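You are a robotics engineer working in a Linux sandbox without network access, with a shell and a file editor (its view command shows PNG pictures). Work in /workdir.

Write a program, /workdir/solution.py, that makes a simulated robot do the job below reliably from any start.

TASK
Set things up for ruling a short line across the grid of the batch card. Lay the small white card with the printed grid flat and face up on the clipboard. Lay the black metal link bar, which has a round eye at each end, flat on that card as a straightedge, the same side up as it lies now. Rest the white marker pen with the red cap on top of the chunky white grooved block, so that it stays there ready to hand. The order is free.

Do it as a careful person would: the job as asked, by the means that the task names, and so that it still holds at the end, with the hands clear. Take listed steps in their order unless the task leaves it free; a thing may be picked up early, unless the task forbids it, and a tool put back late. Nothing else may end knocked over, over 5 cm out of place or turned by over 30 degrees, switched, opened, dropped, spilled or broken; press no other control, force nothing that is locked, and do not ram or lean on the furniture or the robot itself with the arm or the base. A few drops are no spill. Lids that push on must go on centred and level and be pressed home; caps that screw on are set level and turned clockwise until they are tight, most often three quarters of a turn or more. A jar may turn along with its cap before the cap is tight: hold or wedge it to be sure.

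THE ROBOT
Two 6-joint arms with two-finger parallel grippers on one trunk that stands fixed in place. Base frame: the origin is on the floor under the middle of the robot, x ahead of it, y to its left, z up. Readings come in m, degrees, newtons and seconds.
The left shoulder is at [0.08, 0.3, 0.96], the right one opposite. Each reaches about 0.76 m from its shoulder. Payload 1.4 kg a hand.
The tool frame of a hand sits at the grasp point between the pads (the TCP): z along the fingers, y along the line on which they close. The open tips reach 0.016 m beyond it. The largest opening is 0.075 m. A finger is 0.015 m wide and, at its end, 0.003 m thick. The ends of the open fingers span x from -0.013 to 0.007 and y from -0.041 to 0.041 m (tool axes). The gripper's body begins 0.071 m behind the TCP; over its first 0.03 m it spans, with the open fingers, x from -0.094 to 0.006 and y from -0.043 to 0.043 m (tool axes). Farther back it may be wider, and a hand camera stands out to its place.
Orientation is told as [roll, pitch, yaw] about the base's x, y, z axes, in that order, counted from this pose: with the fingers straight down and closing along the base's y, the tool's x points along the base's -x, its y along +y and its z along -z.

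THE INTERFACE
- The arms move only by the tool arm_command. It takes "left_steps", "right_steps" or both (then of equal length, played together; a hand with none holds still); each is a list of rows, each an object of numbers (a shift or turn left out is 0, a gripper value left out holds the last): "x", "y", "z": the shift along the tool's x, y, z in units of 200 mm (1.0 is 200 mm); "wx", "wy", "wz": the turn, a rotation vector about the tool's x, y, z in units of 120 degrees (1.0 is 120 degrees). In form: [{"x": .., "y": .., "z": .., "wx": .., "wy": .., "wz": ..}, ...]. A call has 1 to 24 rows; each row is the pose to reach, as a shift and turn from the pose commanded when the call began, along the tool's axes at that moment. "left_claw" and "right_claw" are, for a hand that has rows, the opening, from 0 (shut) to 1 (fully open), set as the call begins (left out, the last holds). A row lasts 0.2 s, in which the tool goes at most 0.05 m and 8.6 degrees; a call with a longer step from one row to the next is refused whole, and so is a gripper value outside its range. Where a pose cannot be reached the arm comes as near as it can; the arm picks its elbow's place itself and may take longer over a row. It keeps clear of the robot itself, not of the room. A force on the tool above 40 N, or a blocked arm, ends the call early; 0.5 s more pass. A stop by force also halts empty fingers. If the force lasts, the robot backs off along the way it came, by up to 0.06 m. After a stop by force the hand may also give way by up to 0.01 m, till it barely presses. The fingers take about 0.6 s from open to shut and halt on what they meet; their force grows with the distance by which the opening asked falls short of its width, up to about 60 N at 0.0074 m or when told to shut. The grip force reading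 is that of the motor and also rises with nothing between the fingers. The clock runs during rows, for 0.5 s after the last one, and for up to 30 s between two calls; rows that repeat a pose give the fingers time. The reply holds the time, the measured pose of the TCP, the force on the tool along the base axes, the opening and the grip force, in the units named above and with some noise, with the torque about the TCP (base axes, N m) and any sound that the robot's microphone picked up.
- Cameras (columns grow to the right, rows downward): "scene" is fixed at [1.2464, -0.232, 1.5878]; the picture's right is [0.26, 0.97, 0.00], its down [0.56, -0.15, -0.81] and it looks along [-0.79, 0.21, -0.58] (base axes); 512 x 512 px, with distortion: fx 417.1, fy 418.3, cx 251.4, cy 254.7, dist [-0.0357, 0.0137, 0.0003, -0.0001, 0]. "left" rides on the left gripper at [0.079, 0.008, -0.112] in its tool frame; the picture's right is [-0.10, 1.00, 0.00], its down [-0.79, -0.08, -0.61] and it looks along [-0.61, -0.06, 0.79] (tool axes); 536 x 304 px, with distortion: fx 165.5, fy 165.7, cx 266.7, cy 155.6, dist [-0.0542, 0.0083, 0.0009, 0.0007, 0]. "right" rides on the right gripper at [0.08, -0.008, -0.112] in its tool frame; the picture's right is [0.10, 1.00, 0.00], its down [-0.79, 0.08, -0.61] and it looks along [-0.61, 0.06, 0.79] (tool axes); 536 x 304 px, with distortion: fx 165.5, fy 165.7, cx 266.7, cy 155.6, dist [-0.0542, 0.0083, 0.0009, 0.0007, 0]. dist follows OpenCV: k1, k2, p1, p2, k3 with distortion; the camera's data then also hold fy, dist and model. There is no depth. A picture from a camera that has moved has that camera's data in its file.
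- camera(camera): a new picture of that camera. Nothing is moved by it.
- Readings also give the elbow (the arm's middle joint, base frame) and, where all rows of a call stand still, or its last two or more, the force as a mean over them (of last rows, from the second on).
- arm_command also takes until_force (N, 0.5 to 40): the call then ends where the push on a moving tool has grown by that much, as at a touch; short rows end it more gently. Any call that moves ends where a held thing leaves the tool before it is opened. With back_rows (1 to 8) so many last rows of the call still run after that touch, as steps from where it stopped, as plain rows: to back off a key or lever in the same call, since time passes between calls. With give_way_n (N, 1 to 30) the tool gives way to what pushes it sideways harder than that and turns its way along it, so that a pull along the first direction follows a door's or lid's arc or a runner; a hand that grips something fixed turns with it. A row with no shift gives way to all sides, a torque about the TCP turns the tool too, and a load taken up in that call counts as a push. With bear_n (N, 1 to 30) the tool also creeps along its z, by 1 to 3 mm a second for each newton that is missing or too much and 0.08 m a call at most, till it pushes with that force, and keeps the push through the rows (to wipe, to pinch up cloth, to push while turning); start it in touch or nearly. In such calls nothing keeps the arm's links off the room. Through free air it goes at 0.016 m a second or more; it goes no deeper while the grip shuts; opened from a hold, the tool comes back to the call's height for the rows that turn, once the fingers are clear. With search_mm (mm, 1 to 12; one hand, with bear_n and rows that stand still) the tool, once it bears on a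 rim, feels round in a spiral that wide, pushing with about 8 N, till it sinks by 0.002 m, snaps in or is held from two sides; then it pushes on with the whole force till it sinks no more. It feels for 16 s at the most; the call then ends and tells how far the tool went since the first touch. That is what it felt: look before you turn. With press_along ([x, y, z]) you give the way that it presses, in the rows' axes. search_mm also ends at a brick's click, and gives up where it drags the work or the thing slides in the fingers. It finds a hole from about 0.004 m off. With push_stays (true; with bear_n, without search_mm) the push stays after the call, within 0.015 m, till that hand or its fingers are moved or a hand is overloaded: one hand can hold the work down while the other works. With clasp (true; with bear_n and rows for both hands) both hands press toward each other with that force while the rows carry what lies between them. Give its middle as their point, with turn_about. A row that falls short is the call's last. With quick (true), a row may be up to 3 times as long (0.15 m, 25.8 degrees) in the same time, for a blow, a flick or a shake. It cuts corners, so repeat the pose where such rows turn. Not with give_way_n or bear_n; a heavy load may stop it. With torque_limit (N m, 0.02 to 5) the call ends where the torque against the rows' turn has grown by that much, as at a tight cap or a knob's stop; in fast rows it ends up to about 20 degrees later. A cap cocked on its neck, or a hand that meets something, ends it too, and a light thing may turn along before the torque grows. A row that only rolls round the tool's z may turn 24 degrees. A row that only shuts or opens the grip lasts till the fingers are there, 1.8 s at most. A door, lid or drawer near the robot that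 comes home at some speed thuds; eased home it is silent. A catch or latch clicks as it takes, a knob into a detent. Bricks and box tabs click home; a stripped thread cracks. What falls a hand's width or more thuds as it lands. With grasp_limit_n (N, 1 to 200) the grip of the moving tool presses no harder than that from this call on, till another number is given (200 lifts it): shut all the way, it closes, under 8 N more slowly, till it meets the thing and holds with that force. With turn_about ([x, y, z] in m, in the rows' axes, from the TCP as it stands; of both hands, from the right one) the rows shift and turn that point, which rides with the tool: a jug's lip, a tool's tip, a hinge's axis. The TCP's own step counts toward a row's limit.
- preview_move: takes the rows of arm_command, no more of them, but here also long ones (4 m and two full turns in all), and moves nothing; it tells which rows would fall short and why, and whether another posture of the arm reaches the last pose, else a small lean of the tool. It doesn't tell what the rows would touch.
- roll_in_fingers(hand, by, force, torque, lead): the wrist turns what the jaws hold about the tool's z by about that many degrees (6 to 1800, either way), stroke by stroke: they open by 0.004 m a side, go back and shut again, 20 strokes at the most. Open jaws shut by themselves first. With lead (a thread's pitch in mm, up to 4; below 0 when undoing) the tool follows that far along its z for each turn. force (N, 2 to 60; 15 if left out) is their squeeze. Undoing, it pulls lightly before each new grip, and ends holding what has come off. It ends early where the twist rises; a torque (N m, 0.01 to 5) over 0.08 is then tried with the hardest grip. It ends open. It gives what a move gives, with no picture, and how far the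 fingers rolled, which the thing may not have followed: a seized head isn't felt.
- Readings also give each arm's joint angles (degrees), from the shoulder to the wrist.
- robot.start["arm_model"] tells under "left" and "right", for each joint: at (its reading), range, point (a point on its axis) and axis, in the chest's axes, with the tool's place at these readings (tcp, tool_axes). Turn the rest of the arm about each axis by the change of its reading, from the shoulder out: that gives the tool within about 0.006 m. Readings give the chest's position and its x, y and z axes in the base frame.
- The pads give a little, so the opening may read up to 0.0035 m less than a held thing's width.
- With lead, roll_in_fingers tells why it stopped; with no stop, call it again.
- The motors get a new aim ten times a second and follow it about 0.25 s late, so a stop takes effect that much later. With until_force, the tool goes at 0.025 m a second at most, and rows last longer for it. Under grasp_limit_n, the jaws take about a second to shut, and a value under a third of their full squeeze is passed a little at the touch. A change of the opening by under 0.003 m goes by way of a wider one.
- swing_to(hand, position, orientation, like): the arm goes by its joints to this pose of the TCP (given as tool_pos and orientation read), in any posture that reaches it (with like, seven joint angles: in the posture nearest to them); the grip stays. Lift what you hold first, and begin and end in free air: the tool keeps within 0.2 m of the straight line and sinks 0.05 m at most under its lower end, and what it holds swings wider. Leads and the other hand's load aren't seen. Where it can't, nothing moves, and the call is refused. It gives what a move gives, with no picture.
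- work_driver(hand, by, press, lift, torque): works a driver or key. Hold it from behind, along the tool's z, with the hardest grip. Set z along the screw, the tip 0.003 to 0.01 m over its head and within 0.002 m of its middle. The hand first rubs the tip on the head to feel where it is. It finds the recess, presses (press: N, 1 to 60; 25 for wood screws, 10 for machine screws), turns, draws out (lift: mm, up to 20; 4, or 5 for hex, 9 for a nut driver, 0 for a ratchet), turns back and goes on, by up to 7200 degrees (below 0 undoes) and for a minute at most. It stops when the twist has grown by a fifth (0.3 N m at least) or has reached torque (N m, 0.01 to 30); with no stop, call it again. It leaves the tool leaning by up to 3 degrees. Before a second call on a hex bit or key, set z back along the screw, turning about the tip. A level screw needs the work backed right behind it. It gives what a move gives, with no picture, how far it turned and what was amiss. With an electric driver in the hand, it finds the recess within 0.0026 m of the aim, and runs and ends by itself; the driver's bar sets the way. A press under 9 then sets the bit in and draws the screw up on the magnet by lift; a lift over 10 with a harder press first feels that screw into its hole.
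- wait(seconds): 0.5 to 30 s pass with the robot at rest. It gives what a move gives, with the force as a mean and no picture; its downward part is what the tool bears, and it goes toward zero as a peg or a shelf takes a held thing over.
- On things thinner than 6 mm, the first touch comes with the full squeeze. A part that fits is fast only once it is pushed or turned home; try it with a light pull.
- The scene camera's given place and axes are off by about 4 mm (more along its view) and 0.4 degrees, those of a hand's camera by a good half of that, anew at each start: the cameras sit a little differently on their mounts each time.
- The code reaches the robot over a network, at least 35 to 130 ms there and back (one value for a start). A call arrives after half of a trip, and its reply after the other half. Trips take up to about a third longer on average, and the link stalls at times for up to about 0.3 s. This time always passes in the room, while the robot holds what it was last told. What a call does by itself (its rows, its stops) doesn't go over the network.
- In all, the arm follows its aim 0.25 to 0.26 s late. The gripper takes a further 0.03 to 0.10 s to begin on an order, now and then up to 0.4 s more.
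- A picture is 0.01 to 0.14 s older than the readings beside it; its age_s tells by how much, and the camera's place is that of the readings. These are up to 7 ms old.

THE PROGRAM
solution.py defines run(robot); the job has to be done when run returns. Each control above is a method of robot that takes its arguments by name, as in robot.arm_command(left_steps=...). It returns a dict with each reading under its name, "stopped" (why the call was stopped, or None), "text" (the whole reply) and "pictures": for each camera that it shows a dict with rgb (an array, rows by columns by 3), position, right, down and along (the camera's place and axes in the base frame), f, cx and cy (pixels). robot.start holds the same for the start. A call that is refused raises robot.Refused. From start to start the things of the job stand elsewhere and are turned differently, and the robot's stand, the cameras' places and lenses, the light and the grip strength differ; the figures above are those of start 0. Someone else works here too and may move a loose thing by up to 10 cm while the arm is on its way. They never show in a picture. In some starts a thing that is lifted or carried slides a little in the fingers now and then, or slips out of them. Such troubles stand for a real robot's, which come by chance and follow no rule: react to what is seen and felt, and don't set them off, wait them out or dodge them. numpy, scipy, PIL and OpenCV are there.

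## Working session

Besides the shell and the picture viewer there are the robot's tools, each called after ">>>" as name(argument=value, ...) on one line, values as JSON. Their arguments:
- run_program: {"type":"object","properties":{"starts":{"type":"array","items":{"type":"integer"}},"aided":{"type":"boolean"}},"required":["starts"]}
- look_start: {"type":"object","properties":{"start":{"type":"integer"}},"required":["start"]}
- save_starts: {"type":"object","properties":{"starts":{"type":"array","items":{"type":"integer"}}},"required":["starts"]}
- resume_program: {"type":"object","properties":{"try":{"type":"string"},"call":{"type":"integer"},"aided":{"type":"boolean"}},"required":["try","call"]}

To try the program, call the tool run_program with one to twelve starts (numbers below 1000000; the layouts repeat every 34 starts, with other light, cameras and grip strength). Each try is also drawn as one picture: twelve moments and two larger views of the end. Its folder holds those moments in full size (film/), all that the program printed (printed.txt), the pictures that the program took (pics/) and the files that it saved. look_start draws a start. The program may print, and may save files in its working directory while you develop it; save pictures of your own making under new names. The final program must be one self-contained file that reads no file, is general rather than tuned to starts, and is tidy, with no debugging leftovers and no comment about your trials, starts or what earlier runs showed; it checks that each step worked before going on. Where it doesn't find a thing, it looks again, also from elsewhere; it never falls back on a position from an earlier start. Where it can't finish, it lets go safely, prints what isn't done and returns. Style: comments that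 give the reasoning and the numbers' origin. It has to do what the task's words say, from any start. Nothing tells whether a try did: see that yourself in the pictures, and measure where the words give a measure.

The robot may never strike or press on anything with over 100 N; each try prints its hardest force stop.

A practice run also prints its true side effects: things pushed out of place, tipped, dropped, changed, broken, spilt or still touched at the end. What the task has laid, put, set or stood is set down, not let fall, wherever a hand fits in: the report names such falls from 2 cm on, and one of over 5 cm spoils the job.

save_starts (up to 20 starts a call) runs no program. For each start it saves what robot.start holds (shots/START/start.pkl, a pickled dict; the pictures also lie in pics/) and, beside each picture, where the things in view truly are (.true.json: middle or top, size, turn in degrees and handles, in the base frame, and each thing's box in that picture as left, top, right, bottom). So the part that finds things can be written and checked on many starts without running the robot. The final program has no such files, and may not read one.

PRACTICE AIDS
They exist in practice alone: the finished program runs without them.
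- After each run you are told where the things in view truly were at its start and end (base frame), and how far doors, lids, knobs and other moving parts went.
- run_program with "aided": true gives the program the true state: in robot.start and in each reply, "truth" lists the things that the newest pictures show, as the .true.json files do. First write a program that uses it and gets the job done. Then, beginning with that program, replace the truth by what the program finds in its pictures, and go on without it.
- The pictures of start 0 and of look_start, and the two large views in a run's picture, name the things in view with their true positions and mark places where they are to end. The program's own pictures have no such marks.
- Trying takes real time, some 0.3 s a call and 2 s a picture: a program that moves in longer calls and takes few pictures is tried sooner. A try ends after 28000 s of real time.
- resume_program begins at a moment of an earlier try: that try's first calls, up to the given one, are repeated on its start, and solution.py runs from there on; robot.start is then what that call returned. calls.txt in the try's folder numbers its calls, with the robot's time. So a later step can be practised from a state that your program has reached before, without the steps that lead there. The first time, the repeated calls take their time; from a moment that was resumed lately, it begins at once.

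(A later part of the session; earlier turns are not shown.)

```bash
cd /workdir && ls && wc -l src/*.py && cat src/a_geom.py src/b_shapes.py
```

```text
__pycache__
b0.py
ba.py
bench.py
bench2.py
bench3.py
dev.py
devdrop.py
devsol.py
e.py
e1.py
e2.py
e3.py
e4.py
ed.py
ef.py
fin.sh
fitl.py
fm.py
harness.py
jl.py
jo.py
k0.py
kin.py
lay.py
mkds.py
mkds2.py
mkdsb.py
ov.py
pics
pics.py
rep.py
rep2.py
res.py
runs
shots
show.py
sl.py
sm.sh
solution.py
src
start0
t.py
t1.py
t10.py
t11.py
t12.py
t2.py
t3.py
t4.py
t5.py
t6.py
t7.py
t8.py
t9.py
tt.py
u.py
v
x1.txt
z.py
zo.py
zoom.py
  140 src/a_geom.py
  210 src/b_shapes.py
  132 src/c_view.py
  319 src/d_world.py
  186 src/e_arm.py
  346 src/f_job.py
  127 src/g_rods.py
  195 src/h_run.py
 1655 total
from functools import partial

import cv2
import numpy as np
from scipy.ndimage import maximum_filter
from scipy.spatial.transform import Rotation

# ------------------------------------------------------------------------------------------
# Poses: 4 x 4 matrices, in metres and degrees. All helpers work on whole stacks of them.
# ------------------------------------------------------------------------------------------


def shift(x=0.0, y=0.0, z=0.0):
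    x, y, z = np.broadcast_arrays(x, y, z)
    pose = np.tile(np.eye(4), x.shape + (1, 1))
    pose[..., :3, 3] = np.stack([x, y, z], -1)
    return pose


def turn(axis, degrees):
    angle = np.radians(degrees)
    i, j = {"x": (1, 2), "y": (2, 0), "z": (0, 1)}[axis]
    pose = np.tile(np.eye(4), angle.shape + (1, 1))
    pose[..., i, i] = pose[..., j, j] = np.cos(angle)
    pose[..., j, i], pose[..., i, j] = np.sin(angle), -np.sin(angle)
    return pose


def spin(vector):
    """The turn by a rotation vector."""
    poses = np.tile(np.eye(4), (np.size(vector) // 3, 1, 1))
    poses[:, :3, :3] = Rotation.from_rotvec(np.reshape(vector, (-1, 3)), degrees=True).as_matrix()
    return poses.reshape(np.shape(vector)[:-1] + (4, 4))


def lying(x, y, z, yaw):
    return shift(x, y, z) @ turn("z", yaw)


def place(pose):
    return pose[..., :3, 3]


def yaw_of(pose):
    return np.degrees(np.arctan2(pose[..., 1, 0], pose[..., 0, 0]))


def apply(pose, points):
    return np.asarray(points) @ np.swapaxes(pose[..., :3, :3], -1, -2) + pose[..., None, :3, 3]


def difference(to, start):
    """Shift and rotation vector, both in base axes, that lead from one pose to another."""
    way, rotation = place(to) - place(start), to[..., :3, :3] @ np.swapaxes(start[..., :3, :3], -1, -2)
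    vector = Rotation.from_matrix(rotation.reshape(-1, 3, 3)).as_rotvec(degrees=True)
    return np.concatenate([way, vector.reshape(way.shape)], -1)


def moved(pose, change):
    """The pose after such a difference: it turns about its own origin."""
    result = spin(change[..., 3:]) @ pose
    result[..., :3, 3] = place(pose) + change[..., :3]
    return result


def apart(one, other):
    """How far apart two poses are; a degree counts as 1.5 mm, as at the end of a hand-sized thing."""
    return norm(difference(one, other) * np.repeat([1, 0.0015], 3), axis=-1)


def wrap(degrees, period=360):
    return (degrees + period / 2) % period - period / 2


def lack(value, wanted, unit):
    """A cost for falling short of what is wanted: 1 at one unit short, 4 at two."""
    return (np.maximum(wanted - value, 0) / unit)**2


def grid(*axes):
    """All combinations of the given values, one to a row."""
    return np.stack(np.meshgrid(*axes, indexing="ij"), -1).reshape(-1, len(axes)).astype(float)


inverse, norm = np.linalg.inv, np.linalg.norm

# ------------------------------------------------------------------------------------------
# The arm. Lengths and joint ranges are those of robot.start["arm_model"].
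# ------------------------------------------------------------------------------------------

DOWN = turn("y", 180)                # the tool at orientation [0, 0, 0]
ARM_FOOT = {"left": (0.06, 0.3, 0.96), "right": (0.06, -0.3, 0.96)}    # on the first axis
SHOULDER, UPPER_ARM, FOREARM, WRIST = 0.02, 0.264, 0.2522, 0.074
ELBOW_STRAIGHT = 13.76               # the elbow's reading when the arm is stretched
WRIST_TO_TCP = (0.044, 0.0, 0.1663)
HOME = np.array([0, 8, 118, 54, 0, 0])
JOINT_LIMITS = np.array([148, 118, 175, 88, 88, 118])


def joints(hand, pose):
    """The six joint angles for a tool pose, and the reach that the arm has to spare there."""
    wrist = place(pose) - pose[..., :3, :3] @ WRIST_TO_TCP - ARM_FOOT[hand]
    swivel = np.arctan2(wrist[..., 1], wrist[..., 0])
    in_plane = turn("z", -np.degrees(swivel)) @ pose
    pitch = np.arctan2(in_plane[..., 0, 2], in_plane[..., 2, 2]) % (2 * np.pi)
    side = np.arcsin(np.clip(in_plane[..., 1, 2], -1, 1))
    rest = turn("y", 180 - np.degrees(pitch)) @ in_plane
    roll = np.arctan2(rest[..., 0, 1], -rest[..., 0, 0])
    out = np.hypot(wrist[..., 0], wrist[..., 1]) - SHOULDER - WRIST * np.sin(pitch)
    up = wrist[..., 2] - WRIST * np.cos(pitch)
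    span = np.hypot(out, up)
    bend = np.arccos(np.clip((span**2 - UPPER_ARM**2 - FOREARM**2) / (2 * UPPER_ARM * FOREARM), -1, 1))
    lift = np.arctan2(out, up) - np.arctan2(FOREARM * np.sin(bend), UPPER_ARM + FOREARM * np.cos(bend))
    elbow = bend + np.radians(ELBOW_STRAIGHT)
    angles = np.stack([swivel, lift, elbow, pitch - lift - elbow, side, roll], -1)
    return np.degrees(angles), UPPER_ARM + FOREARM - span


def tool_pose(hand, angles):
    swivel, lift, elbow, pitch, side, roll = np.moveaxis(angles, -1, 0)
    return (shift(*ARM_FOOT[hand]) @ turn("z", swivel) @ shift(x=SHOULDER)
            @ turn("y", lift) @ shift(z=UPPER_ARM)
            @ turn("y", elbow - ELBOW_STRAIGHT) @ shift(z=FOREARM)
            @ turn("y", pitch + ELBOW_STRAIGHT) @ shift(z=WRIST)
            @ turn("x", -side) @ turn("z", roll) @ shift(*WRIST_TO_TCP))


def heading_to(hand, point):
    return np.degrees(np.arctan2(point[1] - ARM_FOOT[hand][1], point[0] - ARM_FOOT[hand][0]))


def pointing(heading, tilt, roll=0.0):
    """Fingers tilted from straight down toward a heading, then rolled about themselves."""
    return turn("z", heading) @ turn("y", -np.asarray(tilt)) @ DOWN @ turn("z", roll)


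def read_pose(reply, hand):
    roll, pitch, yaw = reply[hand + "_orientation"]
    return shift(*reply[hand + "_tool_pos"]) @ turn("z", yaw) @ turn("y", pitch) @ turn("x", roll) @ DOWN


# ------------------------------------------------------------------------------------------
# What the things look like. Sizes are in mm, measured on rectified pictures, in each thing's
# own frame: origin under its middle, x along its length, z up.
# ------------------------------------------------------------------------------------------

LIGHT, RED, INK = range(3)           # the layers that View makes of a picture


def line(a, b, spacing=10.0):
    """Evenly spread points between two ends."""
    a, b = np.array(a, float), np.array(b, float)
    count = max(1, round(norm(b - a) / spacing))
    return a + np.outer((np.arange(count) + 0.5) / count, b - a)


def rectangle(x0, x1, y0, y1, z):
    return [(x0, y0, z), (x1, y0, z), (x1, y1, z), (x0, y1, z), (x0, y0, z)]


def arc(x, radius, z, first=0, last=360, y=0):
    angles = np.radians(np.linspace(first, last, round((last - first) / 36) + 1))
    return [(x + radius * np.cos(a), y + radius * np.sin(a), z) for a in angles]


class Shape:
    """Edges, and pairs of point sets that differ in one layer of the picture."""

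    def __init__(self, radius, edge_share=0.5, knob=()):
        self.radius, self.edge_share = radius / 1000, edge_share
        self.knob = np.float32(knob) / 1000      # a ball (x, y, z, radius) that hides lower parts
        self.edges = np.zeros((0, 10), np.float32)
        self.contrasts = []

    def edge(self, corners, sign, layer=LIGHT, spacing=10.0, round_by=0.0, half_height=0.0):
        """An outline, anticlockwise. sign: +1 if the layer is higher inside, -1 if lower, 0 if
        either. For a rod (round_by) or an upright wall (half_height) give the middle line:
        where the outline is seen then depends on the viewpoint."""
        for a, b in zip(corners, corners[1:]):
            along = np.subtract(b, a) / norm(np.subtract(b, a))
            rows = [[*point / 1000, *along, round_by / 1000, half_height / 1000, sign, layer]
                    for point in line(a, b, spacing)]
            self.edges = np.vstack([self.edges, np.float32(rows)])

    def contrast(self, layer, high, low, full, ratio=1, broad=True):
        """The layer is higher at the high points than ratio times at the low ones; full is the
        difference that counts in full. Broad contrasts show even from a few mm off."""
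        self.contrasts.append((layer, np.float32(high) / 1000, np.float32(low) / 1000, full, ratio, broad))

    def past_knob(self, points, poses):
        """1 for each point that the knob leaves in sight of a camera at the origin, else 0."""
        if not len(self.knob):
            return np.ones(len(points), np.float32)
        rays, knob = apply(poses, points), apply(poses, self.knob[None, :3])
        share = np.minimum((rays * knob).sum(-1, keepdims=True) / (rays * rays).sum(-1, keepdims=True), 1)
        return np.float32((norm(rays * share - knob, axis=-1) > self.knob[3]) | (points[:, 2] > self.knob[2]))


def bench_shape():
    """The origin is the front left corner of the top. The red tag and the black sensor box
    give a hold along the front edge, which looks the same everywhere."""
    shape = Shape(600)
    for y0, y1 in ((0, -420), (-590, -1100)):
        shape.edge([(0, y0, 0), (0, y1, 0)], +1, spacing=14)
        shape.edge([(0, y0, -38.6), (0, y1, -38.6)], 0, spacing=35)
    shape.edge([(500, 0, 0), (0, 0, 0)], +1, spacing=18)
    tag = [(15, 1), (-10, 1), (-30, -10), (-45, -27)]
    shape.edge([(x, -426, z) for x, z in tag], +1, RED, spacing=7)
    shape.edge([(x, -585, z) for x, z in tag[::-1]], +1, RED, spacing=7)
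    shape.edge(rectangle(167, 211, -767, -723, 7), -1, spacing=14, half_height=7)
    for inside, outside in ((-436, -416), (-575, -595)):
        shape.contrast(RED, grid([-12, -4], inside, 0), grid([-12, -4], outside, 0), 0.4)
    shape.contrast(LIGHT, grid(8, [-30, -90, -330, -400, -620, -700, -800], 0),
                   grid(-6, [-30, -90, -330, -400, -620, -700, -800], 0), 0.6)
    return shape


def clipboard_shape():
    """An A4 sheet in a dark border, with the clip at +y and the print on the -x half."""
    shape = Shape(170)
    shape.edge(rectangle(-105.5, 105.5, -148.7, 148.7, 4), +1, spacing=13)
    for side in (-1, 1):
        shape.contrast(LIGHT, grid(side * 99, [-120, 0, 120], 4), grid(side * 110, [-120, 0, 120], 4), 0.8)
    shape.contrast(LIGHT, grid([-80, 80], [-139, 139], 4), grid([-80, 80], [-152, 156], 4), 0.8)
    rows = range(-110, 110, 11)
    shape.contrast(INK, grid(range(-85, -25, 6), rows, 4), grid(range(15, 50, 6), rows, 4), 0.04, broad=False)
    shape.contrast(INK, grid(range(-45, 46, 6), range(120, 141, 5), 8), grid(range(-45, 46, 6), range(-138, -119, 5), 4),
                   0.1, broad=False)
    return shape


def block_shape():
    """Two end pieces with two screws each; between them, past the cross grooves, a low lane
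    on the -y side and two steps on the +y side."""
    shape = Shape(110)
    for face in ((56, 109, -40, 40, 58), (-109, -56, -40, 40, 58), (-39, 39, -40, -8, 57),
                 (-41, 41, -3.5, 40, 65), (-18.5, 18.5, 12, 40, 71)):
        shape.edge(rectangle(*face), 0, spacing=12)
    for end in (-1, 1):
        top = np.vstack([grid([end * 66, end * 80], [-27, 0, 27], 58), grid(end * 95, [-10, 10], 58)])
        shape.contrast(LIGHT, top, grid(end * 48, [-30, -15, 0, 15, 30], 57), 0.15)
        for y in (-26, 26):
            shape.edge(arc(end * 95.3, 4, 58, y=y)[::2], -1)
            shape.contrast(INK, [(end * 95.3, y, 58)], top[top[:, 1] * y >= 0], 0.2, ratio=4)
    return shape


def card_shape():
    """The heading tells the card from other paper; its edges hardly show on the clipboard."""
    shape = Shape(55, edge_share=0.3)
    shape.edge(rectangle(-63.5, 63.5, -38, 38, 1.5), +1)
    letters = [[(-39, 17), (-39, 26.4), (-32, 26), (-32, 22), (-38, 21.7), (-31, 20.5), (-31.5, 17.3), (-39, 17)],
               [(-27.7, 16), (-23, 27), (-18.3, 16)], [(-26, 19.5), (-20, 19.5)],
               [(-17.5, 26.4), (-8.3, 26.4)], [(-13, 26), (-13, 16)],
               [(3, 24.5), (-1.3, 26.6), (-5, 25), (-6, 21.6), (-5, 18.2), (-1.3, 16.7), (3, 18.8)],
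               [(6.9, 16), (6.9, 27)], [(14.8, 16), (14.8, 27)], [(7, 21.7), (14.8, 21.7)],
               [(28.3, 16), (28.3, 27), (22.8, 19), (30.5, 19)], [(37.6, 16), (37.6, 27), (32.1, 19), (39.8, 19)]]
    strokes = np.vstack([line((*a, 1.5), (*b, 1.5), 2.5) for path in letters for a, b in zip(path, path[1:])])
    band = grid(np.arange(-43, 43.1, 1.5), [13.5, 17, 20, 23, 26, 29.5], 1.5)
    gaps = band[norm(band[:, None] - strokes, axis=2).min(1) > 2.4]
    margin = np.vstack([grid([-30, 0, 30], [33.5, 4, -13, -31], 1.5), grid([-51, 51], [21.5, -13], 1.5)])
    rules = np.array([8.4, 0, -8.4, -16.8, -25.2])
    for xs in ([-36, -30, -23], [-13, -5, 7, 13], [27, 32, 37]):
        shape.contrast(INK, grid(xs, 21.5, 1.5), margin, 0.08, ratio=2.5)
    for x0, x1 in ((-45, -17), (-17, 12), (12, 45)):
        shape.contrast(INK, *[p[(p[:, 0] >= x0) & (p[:, 0] < x1)] for p in (strokes, gaps)], 0.2, broad=False)
    shape.contrast(INK, grid(range(-50, 51, 20), rules, 1.5), grid(range(-50, 51, 20), rules - 4.2, 1.5),
                   0.04, broad=False)
    return shape


def dark_bar(shape, z):
    """Add the tests for a black shank at this height, with lighter ground beside it and past its small end."""
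    shank = grid([-26, -14, -2, 10], 0, z)
    for ground in (grid([-32, -18, -4, 10], -24, z - 4), grid([-32, -18, -4, 10], 24, z - 4),
                   arc(-48.5, 28, 7, 126, 234)):
        shape.contrast(LIGHT, ground, shank, 0.8)
    return shank


def free_ends(shape):
    """Add the tests that tell a link without its pale bush from a stretch of a long dark border."""
    for ground, eye in (((73, 0, 16), (50, 0, 16)), ((-70, 0, 11), (-52, 0, 11))):
        shape.contrast(LIGHT, [ground], [eye], 0.6)


LINK_OUTLINE = arc(-48.5, 11.2, 7, 50, 310) + [(27, -10.7, 7)] + arc(43, 16.4, 7, -135, 135) + [(-38, 7.7, 7)]


def link_shape():
    """The pale bush stands out of the big eye at +x, on the side that has to stay up."""
    shape = Shape(55, knob=(43, 0, 20.5, 12.5))
    shape.edge(LINK_OUTLINE, -1, spacing=7, half_height=6.7)
    for x, wall, top, ring, hole in ((43, 16, 25.3, 12, 4.8), (-48.5, 11, 14, 8.5, 3.8)):
        shape.edge([(x, 0, 1), (x, 0, 13), (x, 0, 1)], -1, spacing=6, round_by=wall)
        shape.edge(arc(x, ring, top), +1)
        shape.edge(arc(x, hole, top)[::2], -1)
    black = np.vstack([dark_bar(shape, 12), arc(43, 14.5, 5)[1:]])
    shape.contrast(LIGHT, arc(43, 8, 25.3)[1::2], black, 1.0)
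    return shape


def link_on_edge_shape(side):
    """After a fall the link may stand on the rims of its eyes, with the bush toward side * y."""
    shape = Shape(55)
    for x0, x1, z, half in ((-54, -43, 11.2, 10.6), (-36, -5, 12.7, 8.4), (-5, 26, 14.5, 10), (35, 51, 16.4, 15.6)):
        shape.edge([(x0, -6.8, z), (x1, -6.8, z)], -1, spacing=8, half_height=half)
        shape.edge([(x1, 6.8, z), (x0, 6.8, z)], -1, spacing=8, half_height=half)
    for x, y0, y1, z, radius, sign in ((-48.5, -6, 6, 11.2, 11.2, -1), (43, -6, 6, 16.4, 16.4, -1),
                                       (43, side * 9, side * 16, 16.4, 9, 0)):
        shape.edge([(x, y0, z), (x, y1, z), (x, y0, z)], sign, spacing=4 if sign else 2, round_by=radius)
    shape.edge([(37, side * 18.3, 16.4), (49, side * 18.3, 16.4)], 0, spacing=2, half_height=11.5)
    dark_bar(shape, 15)
    free_ends(shape)
    shape.contrast(LIGHT, grid([30, 43, 56], -side * 24, 16), grid([33, 43, 53], 0, [16, 26]), 0.6)
    return shape


def link_upside_down_shape():
    """Then it is black all over, and the bush raises the big eye by 11 mm."""
    shape = Shape(55)
    shape.edge([(x, y, z + 0.107 * (x + 60)) for x, y, z in LINK_OUTLINE], -1, spacing=7, half_height=6.7)
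    dark_bar(shape, 16)
    free_ends(shape)
    shape.contrast(LIGHT, arc(43, 30, 20, -108, 108), arc(43, 11, 25)[1:], 0.8)
    return shape


def marker_shape():
    """A white barrel between the red cap at +x and a red plug."""
    shape = Shape(60)
    for x0, x1, radius, sign, layer, spacing in ((22, 62, 9.2, +1, RED, 5), (-67, -60, 8.2, +1, RED, 4),
                                                 (-58, 18, 8.2, 0, LIGHT, 10)):
        shape.edge([(x0, 0, 9), (x1, 0, 9), (x0, 0, 9)], sign, layer, spacing, round_by=radius)
    for x, z, radius, way in ((21, 17, 0, -1), (-60, 17, 0, 1), (57.5, 9, 10.5, 1), (-59, 9, 10.5, -1)):
        shape.edge([(x, -4 * way, z), (x, 4 * way, z)], +1, RED, spacing=2.5, round_by=radius)
    cap, barrel = grid([32, 44, 56], 0, 14), grid([-46, -36, -6, 6], 0, 14)
    for side in (-1, 1):
        shape.contrast(RED, cap, cap + (0, side * 22, -3), 0.4)
    shape.contrast(RED, cap, np.vstack([barrel[2:], [(95, 0, 9)]]), 0.4)
    shape.contrast(RED, [(-64, 0, 15)], [(-46, 0, 14), (-64, 21, 11), (-64, -21, 11)], 0.25)
    shape.contrast(LIGHT, barrel, cap, 0.5)
    return shape


SHAPES = {"bench": bench_shape(), "clipboard": clipboard_shape(), "block": block_shape(),
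          "card": card_shape(), "link": link_shape(), "marker": marker_shape(),
          "link, bush left": link_on_edge_shape(1), "link, bush right": link_on_edge_shape(-1),
          "link, bush down": link_upside_down_shape()}
```

```bash
cd /workdir && cat src/c_view.py
```

```text
# ------------------------------------------------------------------------------------------
# Pictures
# ------------------------------------------------------------------------------------------


class View:
    """One picture. Poses given to its methods are in the camera's frame (right, down, along)."""

    def __init__(self, picture):
        self.lens = [float(picture[key]) for key in ("f", "fy", "cx", "cy")]
        self.distortion = [float(value) for value in picture["dist"][:4]]
        self.told = np.eye(4)                    # the camera's pose as the robot reports it
        self.told[:3] = np.transpose([picture[key] for key in ("right", "down", "along", "position")])
        self.pose = self.told                    # and as World has corrected it
        rgb = cv2.GaussianBlur(np.float32(picture["rgb"]), (0, 0), 0.6)
        red, green, blue = cv2.split(rgb)
        # Ratios make all three layers the same in sun and shade. Blue is left out of the
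        # lightness, so that the bench's blue rim is dark against its top.
        light = np.log((red + green) / 2 + 15)
        redness = np.clip((red - np.maximum(green, blue)) / (red + 25), 0, 1)
        ink = np.minimum(cv2.morphologyEx(light, cv2.MORPH_BLACKHAT, np.ones((11, 11))), 0.7)
        self.layers = [light, redness, ink]
        self.soft_layers = [cv2.GaussianBlur(layer, (0, 0), 1.2) for layer in self.layers]
        self.slopes = cv2.merge([cv2.Sobel(layer, -1, *order) / 8
                                 for layer in (light, redness) for order in ((1, 0), (0, 1))])
        self.soft_slopes = 2 * cv2.GaussianBlur(self.slopes, (0, 0), 2.5)
        self.clear = np.zeros(light.shape, np.float32)       # 1 where nothing known is in the way
        self.clear[3:-3, 3:-3] = 1

    def pixels(self, points):
        (fx, fy, cx, cy), (k1, k2, p1, p2) = self.lens, self.distortion
        depth = np.maximum(points[..., 2], 1e-3)
        x, y = points[..., 0] / depth, points[..., 1] / depth
        r2 = np.minimum(x * x + y * y, 5)        # beyond the picture's corners the model fails
        gain = 1 + r2 * (k1 + k2 * r2) + 2 * (p1 * y + p2 * x)
        return np.stack([fx * (x * gain + p2 * r2) + cx, fy * (y * gain + p1 * r2) + cy], -1).clip(-3e3, 3e3)

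    @staticmethod
    def sample(image, pixels):
        spots = np.float32(pixels).reshape(-1, pixels.shape[-2], 2)
        return cv2.remap(image, spots, None, cv2.INTER_LINEAR).reshape(pixels.shape[:-1] + image.shape[2:])

    def without(self, points, clear):
        """A mask, less what a convex body covers."""
        points = points[points[:, 2] > 0.4 * norm(points[:, :2], axis=1)]
        if not len(points):
            return clear
        hull = cv2.convexHull(np.int32(self.pixels(points)))
        return cv2.polylines(cv2.fillConvexPoly(clear.copy(), hull, 0), [hull], True, 0, 4)

    def outline(self, edges, poses):
        """Where the edge points are seen, and their outward normals in the picture."""
        poses = np.float32(poses)
        points, up = apply(poses, edges[:, :3]), poses[..., None, :3, 2]
        normals = np.cross(points, edges[:, 3:6] @ np.swapaxes(poses[..., :3, :3], -1, -2))
        normals /= norm(normals, axis=-1, keepdims=True) + 1e-9
        points += normals * edges[:, 6:7] + up * edges[:, 7:8] * np.sign((normals * up).sum(-1, keepdims=True))
        return self.pixels(points), normals[..., :2] / (norm(normals[..., :2], axis=-1, keepdims=True) + 1e-9)

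    def inward_slope(self, edges, pixels, normals, soft=False):
        """The rise of each edge's layer per pixel toward the inside, and the square of its whole slope."""
        slopes = self.sample(self.soft_slopes if soft else self.slopes, pixels)
        across, down = (np.where(edges[:, 9] == RED, slopes[..., 2 + i], slopes[..., i]) for i in (0, 1))
        return -across * normals[..., 0] - down * normals[..., 1], across * across + down * down + 1e-9

    def edge_strength(self, edges, pixels, normals, soft=False):
        """0 to 1 for each point: is there an edge of the right kind and direction?"""
        inward, whole = self.inward_slope(edges, pixels, normals, soft)
        inward = np.where(edges[:, 8] == 0, abs(inward), np.maximum(inward * edges[:, 8], 0))
        # 3 % a pixel is about twice the grain; the power halves the score at 24 degrees off.
        return inward / (inward + 0.03) * np.square(np.square(inward * inward / whole))

    def score(self, shape, poses, clear, stage):
        """How well a shape fits at each pose, up to 1. Stage 0 tests only the broad contrasts,
        stage 1 everything in the softened picture, stage 2 everything in the sharp one.
        What is hidden counts as a poor fit, but not as evidence against."""
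        hidden, poses, terms = 0.25, np.float32(poses), []
        for layer, high, low, full, ratio, broad in shape.contrasts:
            if broad or stage:
                means, scatter, shown = [], 0, 1
                for points in (high, low):
                    pixels = self.pixels(apply(poses, points))
                    seen = self.sample(clear, pixels) * shape.past_knob(points, poses)
                    values = self.sample((self.layers if stage == 2 else self.soft_layers)[layer], pixels)
                    shares = seen / (seen.sum(-1, keepdims=True) + 1e-6)
                    means.append((values * shares).sum(-1))
                    scatter += np.sqrt((np.square(values - means[-1][:, None]) * shares).sum(-1))
                    shown = np.minimum(shown, 2.5 * seen.mean(-1))
                # In clutter the points of one set differ as much as the two sets do.
                term = np.tanh(1.5 * (means[0] - ratio * means[1]) / np.hypot(full, (0.6, 1, 1.3)[stage] * scatter))
                terms.append(shown * term + (1 - shown) * hidden)
        # A geometric mean, so that one failed test outweighs several passed by chance.
        contrast = np.exp(np.log(np.maximum(terms, 0) + 0.1 + 0.07 * np.minimum(terms, 0)).mean(0)) - 0.1
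        if not stage:
            return contrast
        pixels, normals = self.outline(shape.edges, poses)
        seen = self.sample(clear, pixels)
        edges = self.edge_strength(shape.edges, pixels, normals, stage == 1) * seen + (1 - seen) * hidden
        counted = shape.past_knob(shape.edges[:, :3], poses)
        return shape.edge_share * (edges * counted).sum(-1) / counted.sum(-1) + (1 - shape.edge_share) * contrast

    def search(self, shape, pose_at, low, high, clear):
        """The best (score, pose in the base frame) among pose_at(*shifts, angle) with arguments
        from low to high. The peaks of a 6 mm grid are climbed in ever finer steps."""
        to_camera = inverse(self.pose)
        mm = np.array([0.001] * (len(low) - 1) + [np.degrees(0.0013 / shape.radius)])

        def rate(spots, stage):
            flat = spots.reshape(-1, len(mm))
            parts = [self.score(shape, to_camera @ pose_at(*flat[i:i + 4000].T), clear, stage)
                     for i in range(0, len(flat), 4000)]
            return np.concatenate(parts).reshape(spots.shape[:-1])

        axes = [np.linspace(a, b, round((b - a) / step) + 1) for a, b, step in zip(low, high, 6 * mm)]
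        spots = np.stack(np.meshgrid(*axes), -1)
        few = spots[..., 0].size < 2000          # then the costly test can be afforded at once
        scores = rate(spots, int(few))
        peaks = few | (scores == maximum_filter(scores, 3, mode="nearest"))
        spots, scores = spots[peaks], scores[peaks]
        steps = grid(*np.outer(mm, [0, -1, 1]))
        rounds = ([(20, 3, 1), (10, 2, 1), (8, 1.5, 2)] if few else
                  [(300, 3, 0), (60, 3, 1), (30, 3, 1), (15, 2, 1), (15, 1.5, 2)])
        for keep, step, stage in rounds + [(6, 1.5, 2), (4, 1, 2), (3, 1, 2), (2, 0.5, 2)]:
            spots = spots[np.argsort(-scores)[:keep]]
            if keep in (30, 15):                 # most shapes fit nearly as well end for end
                spots = np.vstack([spots, spots[:3] + np.append(0 * mm[1:], 180)])
            trials = spots[:, None] + steps * step
            rated = rate(trials, stage)
            spots, scores = trials[np.arange(len(trials)), rated.argmax(1)], rated.max(1)
        return scores.max(), pose_at(*spots[scores.argmax(), :, None])[0]
```

```bash
cd /workdir && cat src/d_world.py
```

```text
# ------------------------------------------------------------------------------------------
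# Where everything is
# ------------------------------------------------------------------------------------------

BENCH_TOP = 0.9
PAPER_TOP, BLOCK_TOP = 0.904, 0.958
HALF_SIZE = {"clipboard": (0.114, 0.16), "block": (0.109, 0.04), "card": (0.0635, 0.038),
             "link": (0.0595, 0.016), "marker": (0.0675, 0.01)}
HEIGHT = {"link": 0.026, "marker": 0.018}
GOOD_FIT = {"bench": 0.45, "clipboard": 0.6, "block": 0.64, "card": 0.58, "link": 0.7, "marker": 0.66}
# Parts that hide a thing or look like it, as boxes in their landmark's frame.
PARTS = {"block": ("block", (-0.107, -0.038, 0.012), (0.107, 0.038, 0.058)),
         "clip": ("clipboard", (-0.048, 0.122, 0.006), (0.048, 0.152, 0.018)),
         "link": ("link", (-0.058, -0.012, 0.002), (0.058, 0.012, 0.016)),
         "sensor": ("bench", (0.169, -0.765, 0.005), (0.209, -0.725, 0.02)),
         "tag": ("bench", (-0.045, -0.585, -0.01), (0.012, -0.426, 0)),
         "rim": ("bench", (0, -0.3, -0.039), (0, 0, -0.008)),
         "coil": ("bench", (0.28, -0.7, 0), (0.6, -0.25, 0))}
IGNORED = {"block": [], "clipboard": ["block"], "card": ["block", "link", "clip", "tag", "sensor", "coil"],
           "link": ["block", "clip", "sensor", "rim", "coil"], "marker": ["block", "tag"]}
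# The stretches of the bench, from its left end, that are searched one by one, and the one in
# which each thing is kept.
STRETCHES = [(-0.16, 0.006), (-0.3, -0.14), (-0.6, -0.28), (-0.86, -0.58)]
USUAL_STRETCH = {"link": 0, "marker": 0, "block": 1, "clipboard": 2, "card": 3}
# What belongs to the bench, as boxes measured from its front left corner.
FURNITURE = [((0, -1.6, -0.04), (0.8, 0, 0)),                    # the top
             ((0.06, 0.084, -0.04), (0.8, 0.8, 0)),              # the next bench
             ((-0.02, 0.088, -0.9), (0.11, 0.16, 1.0)),          # the post with its pipe and hook
             ((-0.05, -0.585, -0.045), (0.018, -0.426, 0)),      # the red tag
             ((0.045, -1.2, 0), (0.4, -0.84, 0.2)),              # the clamping fixture
             ((0.16, -0.85, 0.1), (0.24, -0.81, 0.17)),          # its swing stop
             ((0.167, -0.767, 0), (0.211, -0.723, 0.022)),       # the sensor box
             ((0.28, -0.7, 0), (0.8, -0.2, 0.04))]               # the coil of cable
# What else a thing may lie on, as boxes in their landmark's frame, the lower ones first.
CLIP = (-0.052, 0.115, 0), (0.052, 0.16, 0.017)
SOLIDS = [("clipboard", (-0.114, -0.16, 0), (0.114, 0.16, 0.004)),
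          ("clipboard", *CLIP),
          ("block", (-0.109, -0.04, 0), (0.109, 0.04, 0.058)),
          ("block", (-0.041, -0.003, 0), (0.041, 0.04, 0.065)),
          ("block", (-0.019, 0.008, 0), (0.019, 0.04, 0.071))]
NO_LOAD = np.zeros((0, 3))


def body(name):
    """Points all over the box that holds the link or the marker."""
    x, y = HALF_SIZE[name]
    return grid(np.linspace(-x, x, 7), [-y, y], [0, HEIGHT[name]])


def finger_corners(width):
    """The two fingers, in tool axes: pyramids with flat inner faces, as the hand cameras show."""
    finger = np.array([(0.007, 0, 0.016), (0.007, 0.003, 0.016), (-0.01, 0, 0.01), (-0.07, 0, -0.06),
                       (0.009, 0, -0.062), (0.009, 0.022, -0.062), (-0.02, 0.022, -0.08)])
    return [(finger + (0, width / 2, 0)) * (1, side, 1) for side in (-1, 1)]


# What else of a hand is in the picture, for its own camera and for the scene camera.
PALM = [(x, side * y, z) for side in (-1, 1)
        for x, y, z in ((0.008, 0.046, -0.058), (-0.02, 0.06, -0.085), (-0.05, 0.06, -0.12))]
WHOLE_HAND = np.vstack([grid([-0.094, 0.006], [-0.045, 0.045], [-0.06, -0.24]), grid(0.09, [-0.03, 0.03], -0.112)])


class World:
    """A Kalman filter over the three large things and the errors of cameras and arms.

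    The hands are several degrees from where they are read, which would be centimetres on the
    bench. So each picture is first fitted to the edges of bench, clipboard and block. An arm's
    error is modelled as joint offsets, large in the wrist, that leave the TCP's place nearly right
    in the home posture; a shift of the camera on its mount; and a remainder (play, sag) that holds
    only near the posture in which it was seen."""

    SIZE = 51
    SLOTS = {"bench": slice(0, 3), "clipboard": slice(3, 6), "block": slice(6, 9),
             "scene": slice(9, 15), "left": slice(15, 33), "right": slice(33, SIZE)}
    JOINTS, SHIFT, MOUNT, REST = slice(0, 6), slice(6, 9), slice(9, 12), slice(12, 18)
    REMAINDER = np.array([0.0025] * 3 + [0.4] * 3)
    FIRST_SIGHT = np.array([0.008, 0.008, 1.0])

    def __init__(self, robot):
        self.robot = robot
        self.state = np.zeros(self.SIZE)
        arm = [0.5] * 3 + [2.8] * 3 + [0.002] * 3 + [0.0025] * 3 + list(self.REMAINDER)    # the robot's stated errors
        self.spread = np.diag(np.square([0.0] * 9 + [0.005] * 3 + [0.4] * 3 + arm * 2))
        self.mounts = {hand: inverse(read_pose(robot.start, hand)) @ View(robot.start["pictures"][hand]).told
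                       for hand in ARM_FOOT}
        self.reply = robot.start                 # the newest readings
        self.last_look = {}                      # hand: its read pose at its last picture
        self.things = {}                         # name: pose, as last seen
        self.loads = dict.fromkeys(ARM_FOOT, NO_LOAD)    # points of what each hand holds, in tool axes
        self.forms = {name: name for name in HALF_SIZE}  # which of SHAPES each thing shows
        self.handled = set()                     # the things that the fingers have been at
        self.unsure = set()                      # and those whose place is only guessed, as after a fall
        self.lane_votes = 0.0
        self.random = np.random.default_rng(0)

    def nearness(self, hand, reading):
        """How much of the remainder still holds: it fades over 15 cm or 50 degrees."""
        change = difference(reading, self.last_look.get(hand, reading))
        return np.exp(-norm(change[..., :3], axis=-1) / 0.15 - norm(change[..., 3:], axis=-1) / 50)[..., None]

    def error(self, hand, reading, state):
        """What has to be added to a read pose to get the true one."""
        own, angles = state[..., self.SLOTS[hand]], joints(hand, reading)[0]
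        error, at_home = (difference(tool_pose(hand, posture + own[..., self.JOINTS]), tool_pose(hand, posture))
                          for posture in (angles, HOME))
        error[..., :3] += own[..., self.SHIFT] - at_home[..., :3]
        return error + own[..., self.REST] * self.nearness(hand, reading)

    def true_pose(self, hand, reading):
        return moved(reading, self.error(hand, reading, self.state))

    def reading_for(self, hand, pose):
        return moved(pose, self.error(hand, pose, -self.state))

    def landmark_pose(self, name, state):
        x, y, yaw = np.moveaxis(state[..., self.SLOTS[name]], -1, 0)
        return lying(x, y, BENCH_TOP, yaw)

    def note(self, name, pose):
        """Record a thing; a landmark starts afresh in the filter."""
        self.things[name] = pose
        if name in self.SLOTS:
            slot = self.SLOTS[name]
            self.state[slot] = *place(pose)[:2], yaw_of(pose)
            self.spread[slot, :] = self.spread[:, slot] = 0
            self.spread[slot, slot] = np.diag(self.FIRST_SIGHT**2)

    def look(self, camera):
        """A new picture with its corrected pose."""
        if camera != "scene":                    # the hand sways for a second after a move
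            self.reply = self.robot.wait(seconds=1.0)
        view, slot = View(self.robot.camera(camera=camera)["pictures"][camera]), self.SLOTS[camera]
        if camera == "scene":
            def camera_pose(state):
                return moved(view.told, state[..., slot])

            for hand in ARM_FOOT:
                tool = self.true_pose(hand, read_pose(self.reply, hand))
                if place(tool)[2] > BENCH_TOP:
                    self.mask_hand(view, hand, inverse(view.told) @ tool, WHOLE_HAND)
        else:
            mount = self.mounts[camera]
            reading = view.told @ inverse(mount)
            self.mask_hand(view, camera, inverse(mount), PALM)
            keep, noise = np.ones(self.SIZE), np.zeros(self.SIZE)
            keep[slot][self.REST] = 0.9 * self.nearness(camera, reading)
            noise[slot][self.REST] = self.REMAINDER * np.sqrt(1 - keep[slot][self.REST]**2)
            noise[3:9] = [0.0004, 0.0004, 0.1] * 2                   # loose things may creep
            self.state *= keep
            self.spread = self.spread * np.outer(keep, keep) + np.diag(noise**2)
            self.last_look[camera] = reading

            def camera_pose(state):
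                tool = moved(reading, self.error(camera, reading, state))
                return tool @ shift(*np.moveaxis(state[..., slot][..., self.MOUNT], -1, 0)) @ mount
        view.fit = self.register(view, camera_pose) if "bench" in self.things else 0.0
        view.pose = camera_pose(self.state)
        if "block" in self.things:
            self.check_block_side(view)
        return view

    def mask_hand(self, view, hand, tool, housing):
        for part in finger_corners(self.reply[hand + "_width"]) + [housing, self.loads[hand]]:
            view.clear = view.without(apply(tool, part), view.clear)

    def check_block_side(self, view):
        """The block looks much the same end for end, so all pictures vote on where its lane is."""
        both = self.things["block"] @ turn("z", [0, 180])
        self.lane_votes += view.score(SHAPES["block"], inverse(view.pose) @ both, view.clear, 2) @ (1, -1)
        if self.lane_votes < 0:
            self.state[self.SLOTS["block"]][2] += 180
            self.things["block"], self.lane_votes = both[1], -self.lane_votes

    def unhidden(self, view, camera_pose, parts=("block",)):
        """The clear part of a picture, less where these parts of the landmarks are."""
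        clear = view.clear
        for name, low, high in (PARTS[part] for part in parts):
            if name in self.things:
                clear = view.without(apply(inverse(camera_pose) @ self.things[name], grid(*np.linspace(low, high, 5).T)), clear)
        return clear

    def register(self, view, camera_pose):
        """Update the filter from the landmarks' edges. Returns the share of them that fit."""
        names = [name for name in self.SLOTS if name in self.things]
        edges = np.vstack([SHAPES[name].edges for name in names])
        on_block = np.concatenate([[name == "block"] * len(SHAPES[name].edges) for name in names])

        def outline(state):
            to_camera = inverse(camera_pose(state))
            parts = [view.outline(SHAPES[name].edges, to_camera @ self.landmark_pose(name, state)) for name in names]
            return [np.concatenate(part, -2) for part in zip(*parts)]

        def slopes(state, normals):
            nudges = np.diag(np.sqrt(np.diag(self.spread)) * 0.1 + 1e-9)
            pixels = outline(np.vstack([state, state + nudges]))[0]
            return ((pixels[1:] - pixels[0]) * normals).sum(-1).T / np.diag(nudges)

        def settle(state):
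            """Pull the outline onto the nearest fitting edges, with a shrinking catch range."""
            for step, catch in enumerate((8, 5, 4, 3, 2.5, 2)):
                pixels, normals = outline(state)
                if step % 3 == 0:
                    slope, past_block = slopes(state, normals), self.unhidden(view, camera_pose(state))
                offsets = np.arange(-catch - 0.5, catch + 0.6, 0.5)
                probes = pixels + offsets[:, None, None] * normals
                seen = worth * np.where(on_block, view.sample(view.clear, pixels), view.sample(past_block, pixels))
                strength = view.edge_strength(edges, probes, normals) * view.sample(view.clear, probes)
                steepness = abs(view.inward_slope(edges, probes, normals)[0])
                strength *= steepness == maximum_filter(steepness, (3, 1))
                strength = strength[1:-1] * np.exp(-(offsets[1:-1, None] / catch)**2)
                gaps, found = offsets[1 + strength.argmax(0)], strength.max(0) * seen
                wanted = gaps + slope @ (state - self.state)
                for _ in range(2):
                    # Neighbouring points share their errors, so each counts as 1.4 pixels of noise.
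                    weights = 0.5 * found / (1 + (gaps / (0.4 * catch))**2)**2
                    spread = np.linalg.solve(np.eye(self.SIZE) + self.spread @ (slope.T * weights) @ slope, self.spread)
                    change = spread @ (slope.T * weights) @ wanted
                    gaps = wanted - slope @ change
                state = self.state + change
            surprise = change @ (slope.T * weights) @ gaps           # squared, in standard deviations
            return found.sum() - 0.2 * seen.sum() - surprise / 4, found.sum() / (seen.sum() + 5), state, spread

        # Distant points crowd into few pixels and tell less.
        gaps = norm(np.diff(outline(self.state)[0], axis=0), axis=1)
        worth = np.minimum(np.minimum(np.r_[gaps, 6], np.r_[6, gaps]) / 6, 1)
        guesses = self.random.multivariate_normal(self.state, self.spread, 2500, check_valid="ignore")
        pixels, normals = outline(guesses)
        merit = ((view.edge_strength(edges, pixels, normals, True) - 0.2) * view.sample(view.clear, pixels)) @ worth
        starts = [self.state, *guesses[np.argsort(-merit)[:9]]]
        _, fit, state, spread = max(map(settle, starts), key=lambda result: result[0])
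        if fit > 0.35:                           # chance matches reach about 0.25
            self.state, self.spread = state, (spread + spread.T) / 2
            self.things.update({name: self.landmark_pose(name, state) for name in names})
        return fit

    def obstacles(self, but=()):
        """Boxes (pose, low corner, high corner) that the hands keep clear of, the bench's top first."""
        bench = self.things["bench"]
        boxes = [(bench, low, high) for low, high in FURNITURE]
        for name, top in HEIGHT.items():
            if name in self.things and name not in but:
                x, y = HALF_SIZE[name]
                boxes.append((self.things[name], (-x, -y, 0), (x, y, top)))
        return boxes + [(self.things[name], low, high) for name, low, high in SOLIDS[1:]
                        if name in self.things and name not in but]

    def local(self, name, points):
        """Points of the base frame in a thing's own."""
        return apply(inverse(self.things[name]), points)

    def surface(self, points):
        """The height of whatever is uppermost at these points."""
        height = np.full(points.shape[:-1], BENCH_TOP)
        for name, low, high in SOLIDS:
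            x, y, _ = np.moveaxis(self.local(name, points), -1, 0)
            height[(x > low[0]) & (x < high[0]) & (y > low[1]) & (y < high[1])] = BENCH_TOP + high[2]
        return height

    def resting(self, name, x, y, yaw):
        """The poses in which a thing comes to rest there: on those two points under its middle
        line, one in each half, that hold its middle highest."""
        if name in self.SLOTS:
            return lying(x, y, BENCH_TOP, yaw)
        along = np.array([0.2, 0.55, 0.9]) * HALF_SIZE[name][0]
        back, front = (self.surface(apply(lying(x, y, 0, yaw), grid(end * along, 0, 0))) for end in (-1, 1))
        slopes = ((front[:, None] - back[..., None]) / (along + along[:, None])).reshape(len(x), -1)
        heights = np.tile(front, 3) - slopes * np.tile(along, 3)
        best = range(len(x)), heights.argmax(1)
        return lying(x, y, heights[best], yaw) @ turn("y", -np.degrees(np.arctan(slopes[best])))

    def regions(self, name, within):
        """Where to seek a thing, as (middle, half size, parts to ignore, allowance), the likeliest first.
        Where it is expected, part of it will do; where it has no business, it has to show clearly."""
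        corner, pose = place(self.things["bench"])[:2], self.things.get(name)
        if pose is not None and name not in self.unsure:
            yield place(pose)[:2], 0.012, ["block"] if place(pose)[2] < BLOCK_TOP - 0.03 else [], 0.15
        if pose is not None and within != 0:
            yield place(pose)[:2], within or 0.13, IGNORED[name], 0.0
        if name in self.handled and within != 0:
            yield place(self.things["block"])[:2], (0.1, 0.05), [], 0.0
            yield place(self.things["clipboard"] @ shift(y=0.137))[:2], (0.06, 0.03), ["block"], -0.02
        if pose is None or within is None:
            for index in np.argsort(abs(np.arange(len(STRETCHES)) - USUAL_STRETCH[name])):
                right, left = STRETCHES[index]
                yield (corner + (0.16, (left + right) / 2), (0.16, (left - right) / 2), IGNORED[name],
                       0.0 if index == USUAL_STRETCH[name] else -0.06)

    def spot(self, view, name, within=0.13, any_form=False):
        """Seek a thing in a picture, up to so far from where it is believed to be (None: all over
        the bench), and record it. False if it isn't seen."""
        corner, pose = place(self.things["bench"])[:2], self.things.get(name)
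        # Only the robot's own handling can have tipped a thing over.
        forms = [form for form in SHAPES if form.startswith(name) and any_form and name in self.handled]
        best, found = 0.0, None
        self.tried = []  #DBG
        for middle, half, ignored, allowance in self.regions(name, within):
            expected, clear = allowance > 0, self.unhidden(view, view.pose, ignored)
            yaws = yaw_of(pose) + np.array([-7, 7]) if expected else (0, 355)
            low = *np.clip(middle - half, corner + (-0.01, -0.9), corner + (0.35, 0)), yaws[0]
            high = *np.clip(middle + half, corner + (0.01, -0.89), corner + (0.36, 0.006)), yaws[1]
            for form in forms if forms and not expected else [self.forms[name]]:
                score, candidate = view.search(SHAPES[form], partial(self.resting, name), low, high, clear)
                self.tried.append((score, candidate, form))  #DBG
                # In a close call the expected place wins, and so does the right side up.
                merit = score + 0.03 * expected - 0.05 * (form != name)
                if score > GOOD_FIT[name] - allowance and merit > best:
                    best, found = merit, (score, candidate, form)
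            if best > GOOD_FIT[name] + 0.07 and (found[2] == name or not expected):
                break
        self.last_score = found or max(self.tried, key=lambda t: t[0])  #DBG
        if found is None:
            return False
        score, candidate, self.forms[name] = found
        # The filter knows a landmark better than one picture does, unless it has clearly been moved.
        if pose is not None and name in self.SLOTS and (apart(candidate, pose) < 0.008 or score < GOOD_FIT[name]):
            return apart(candidate, pose) < 0.008
        self.note(name, candidate)
        return True
```

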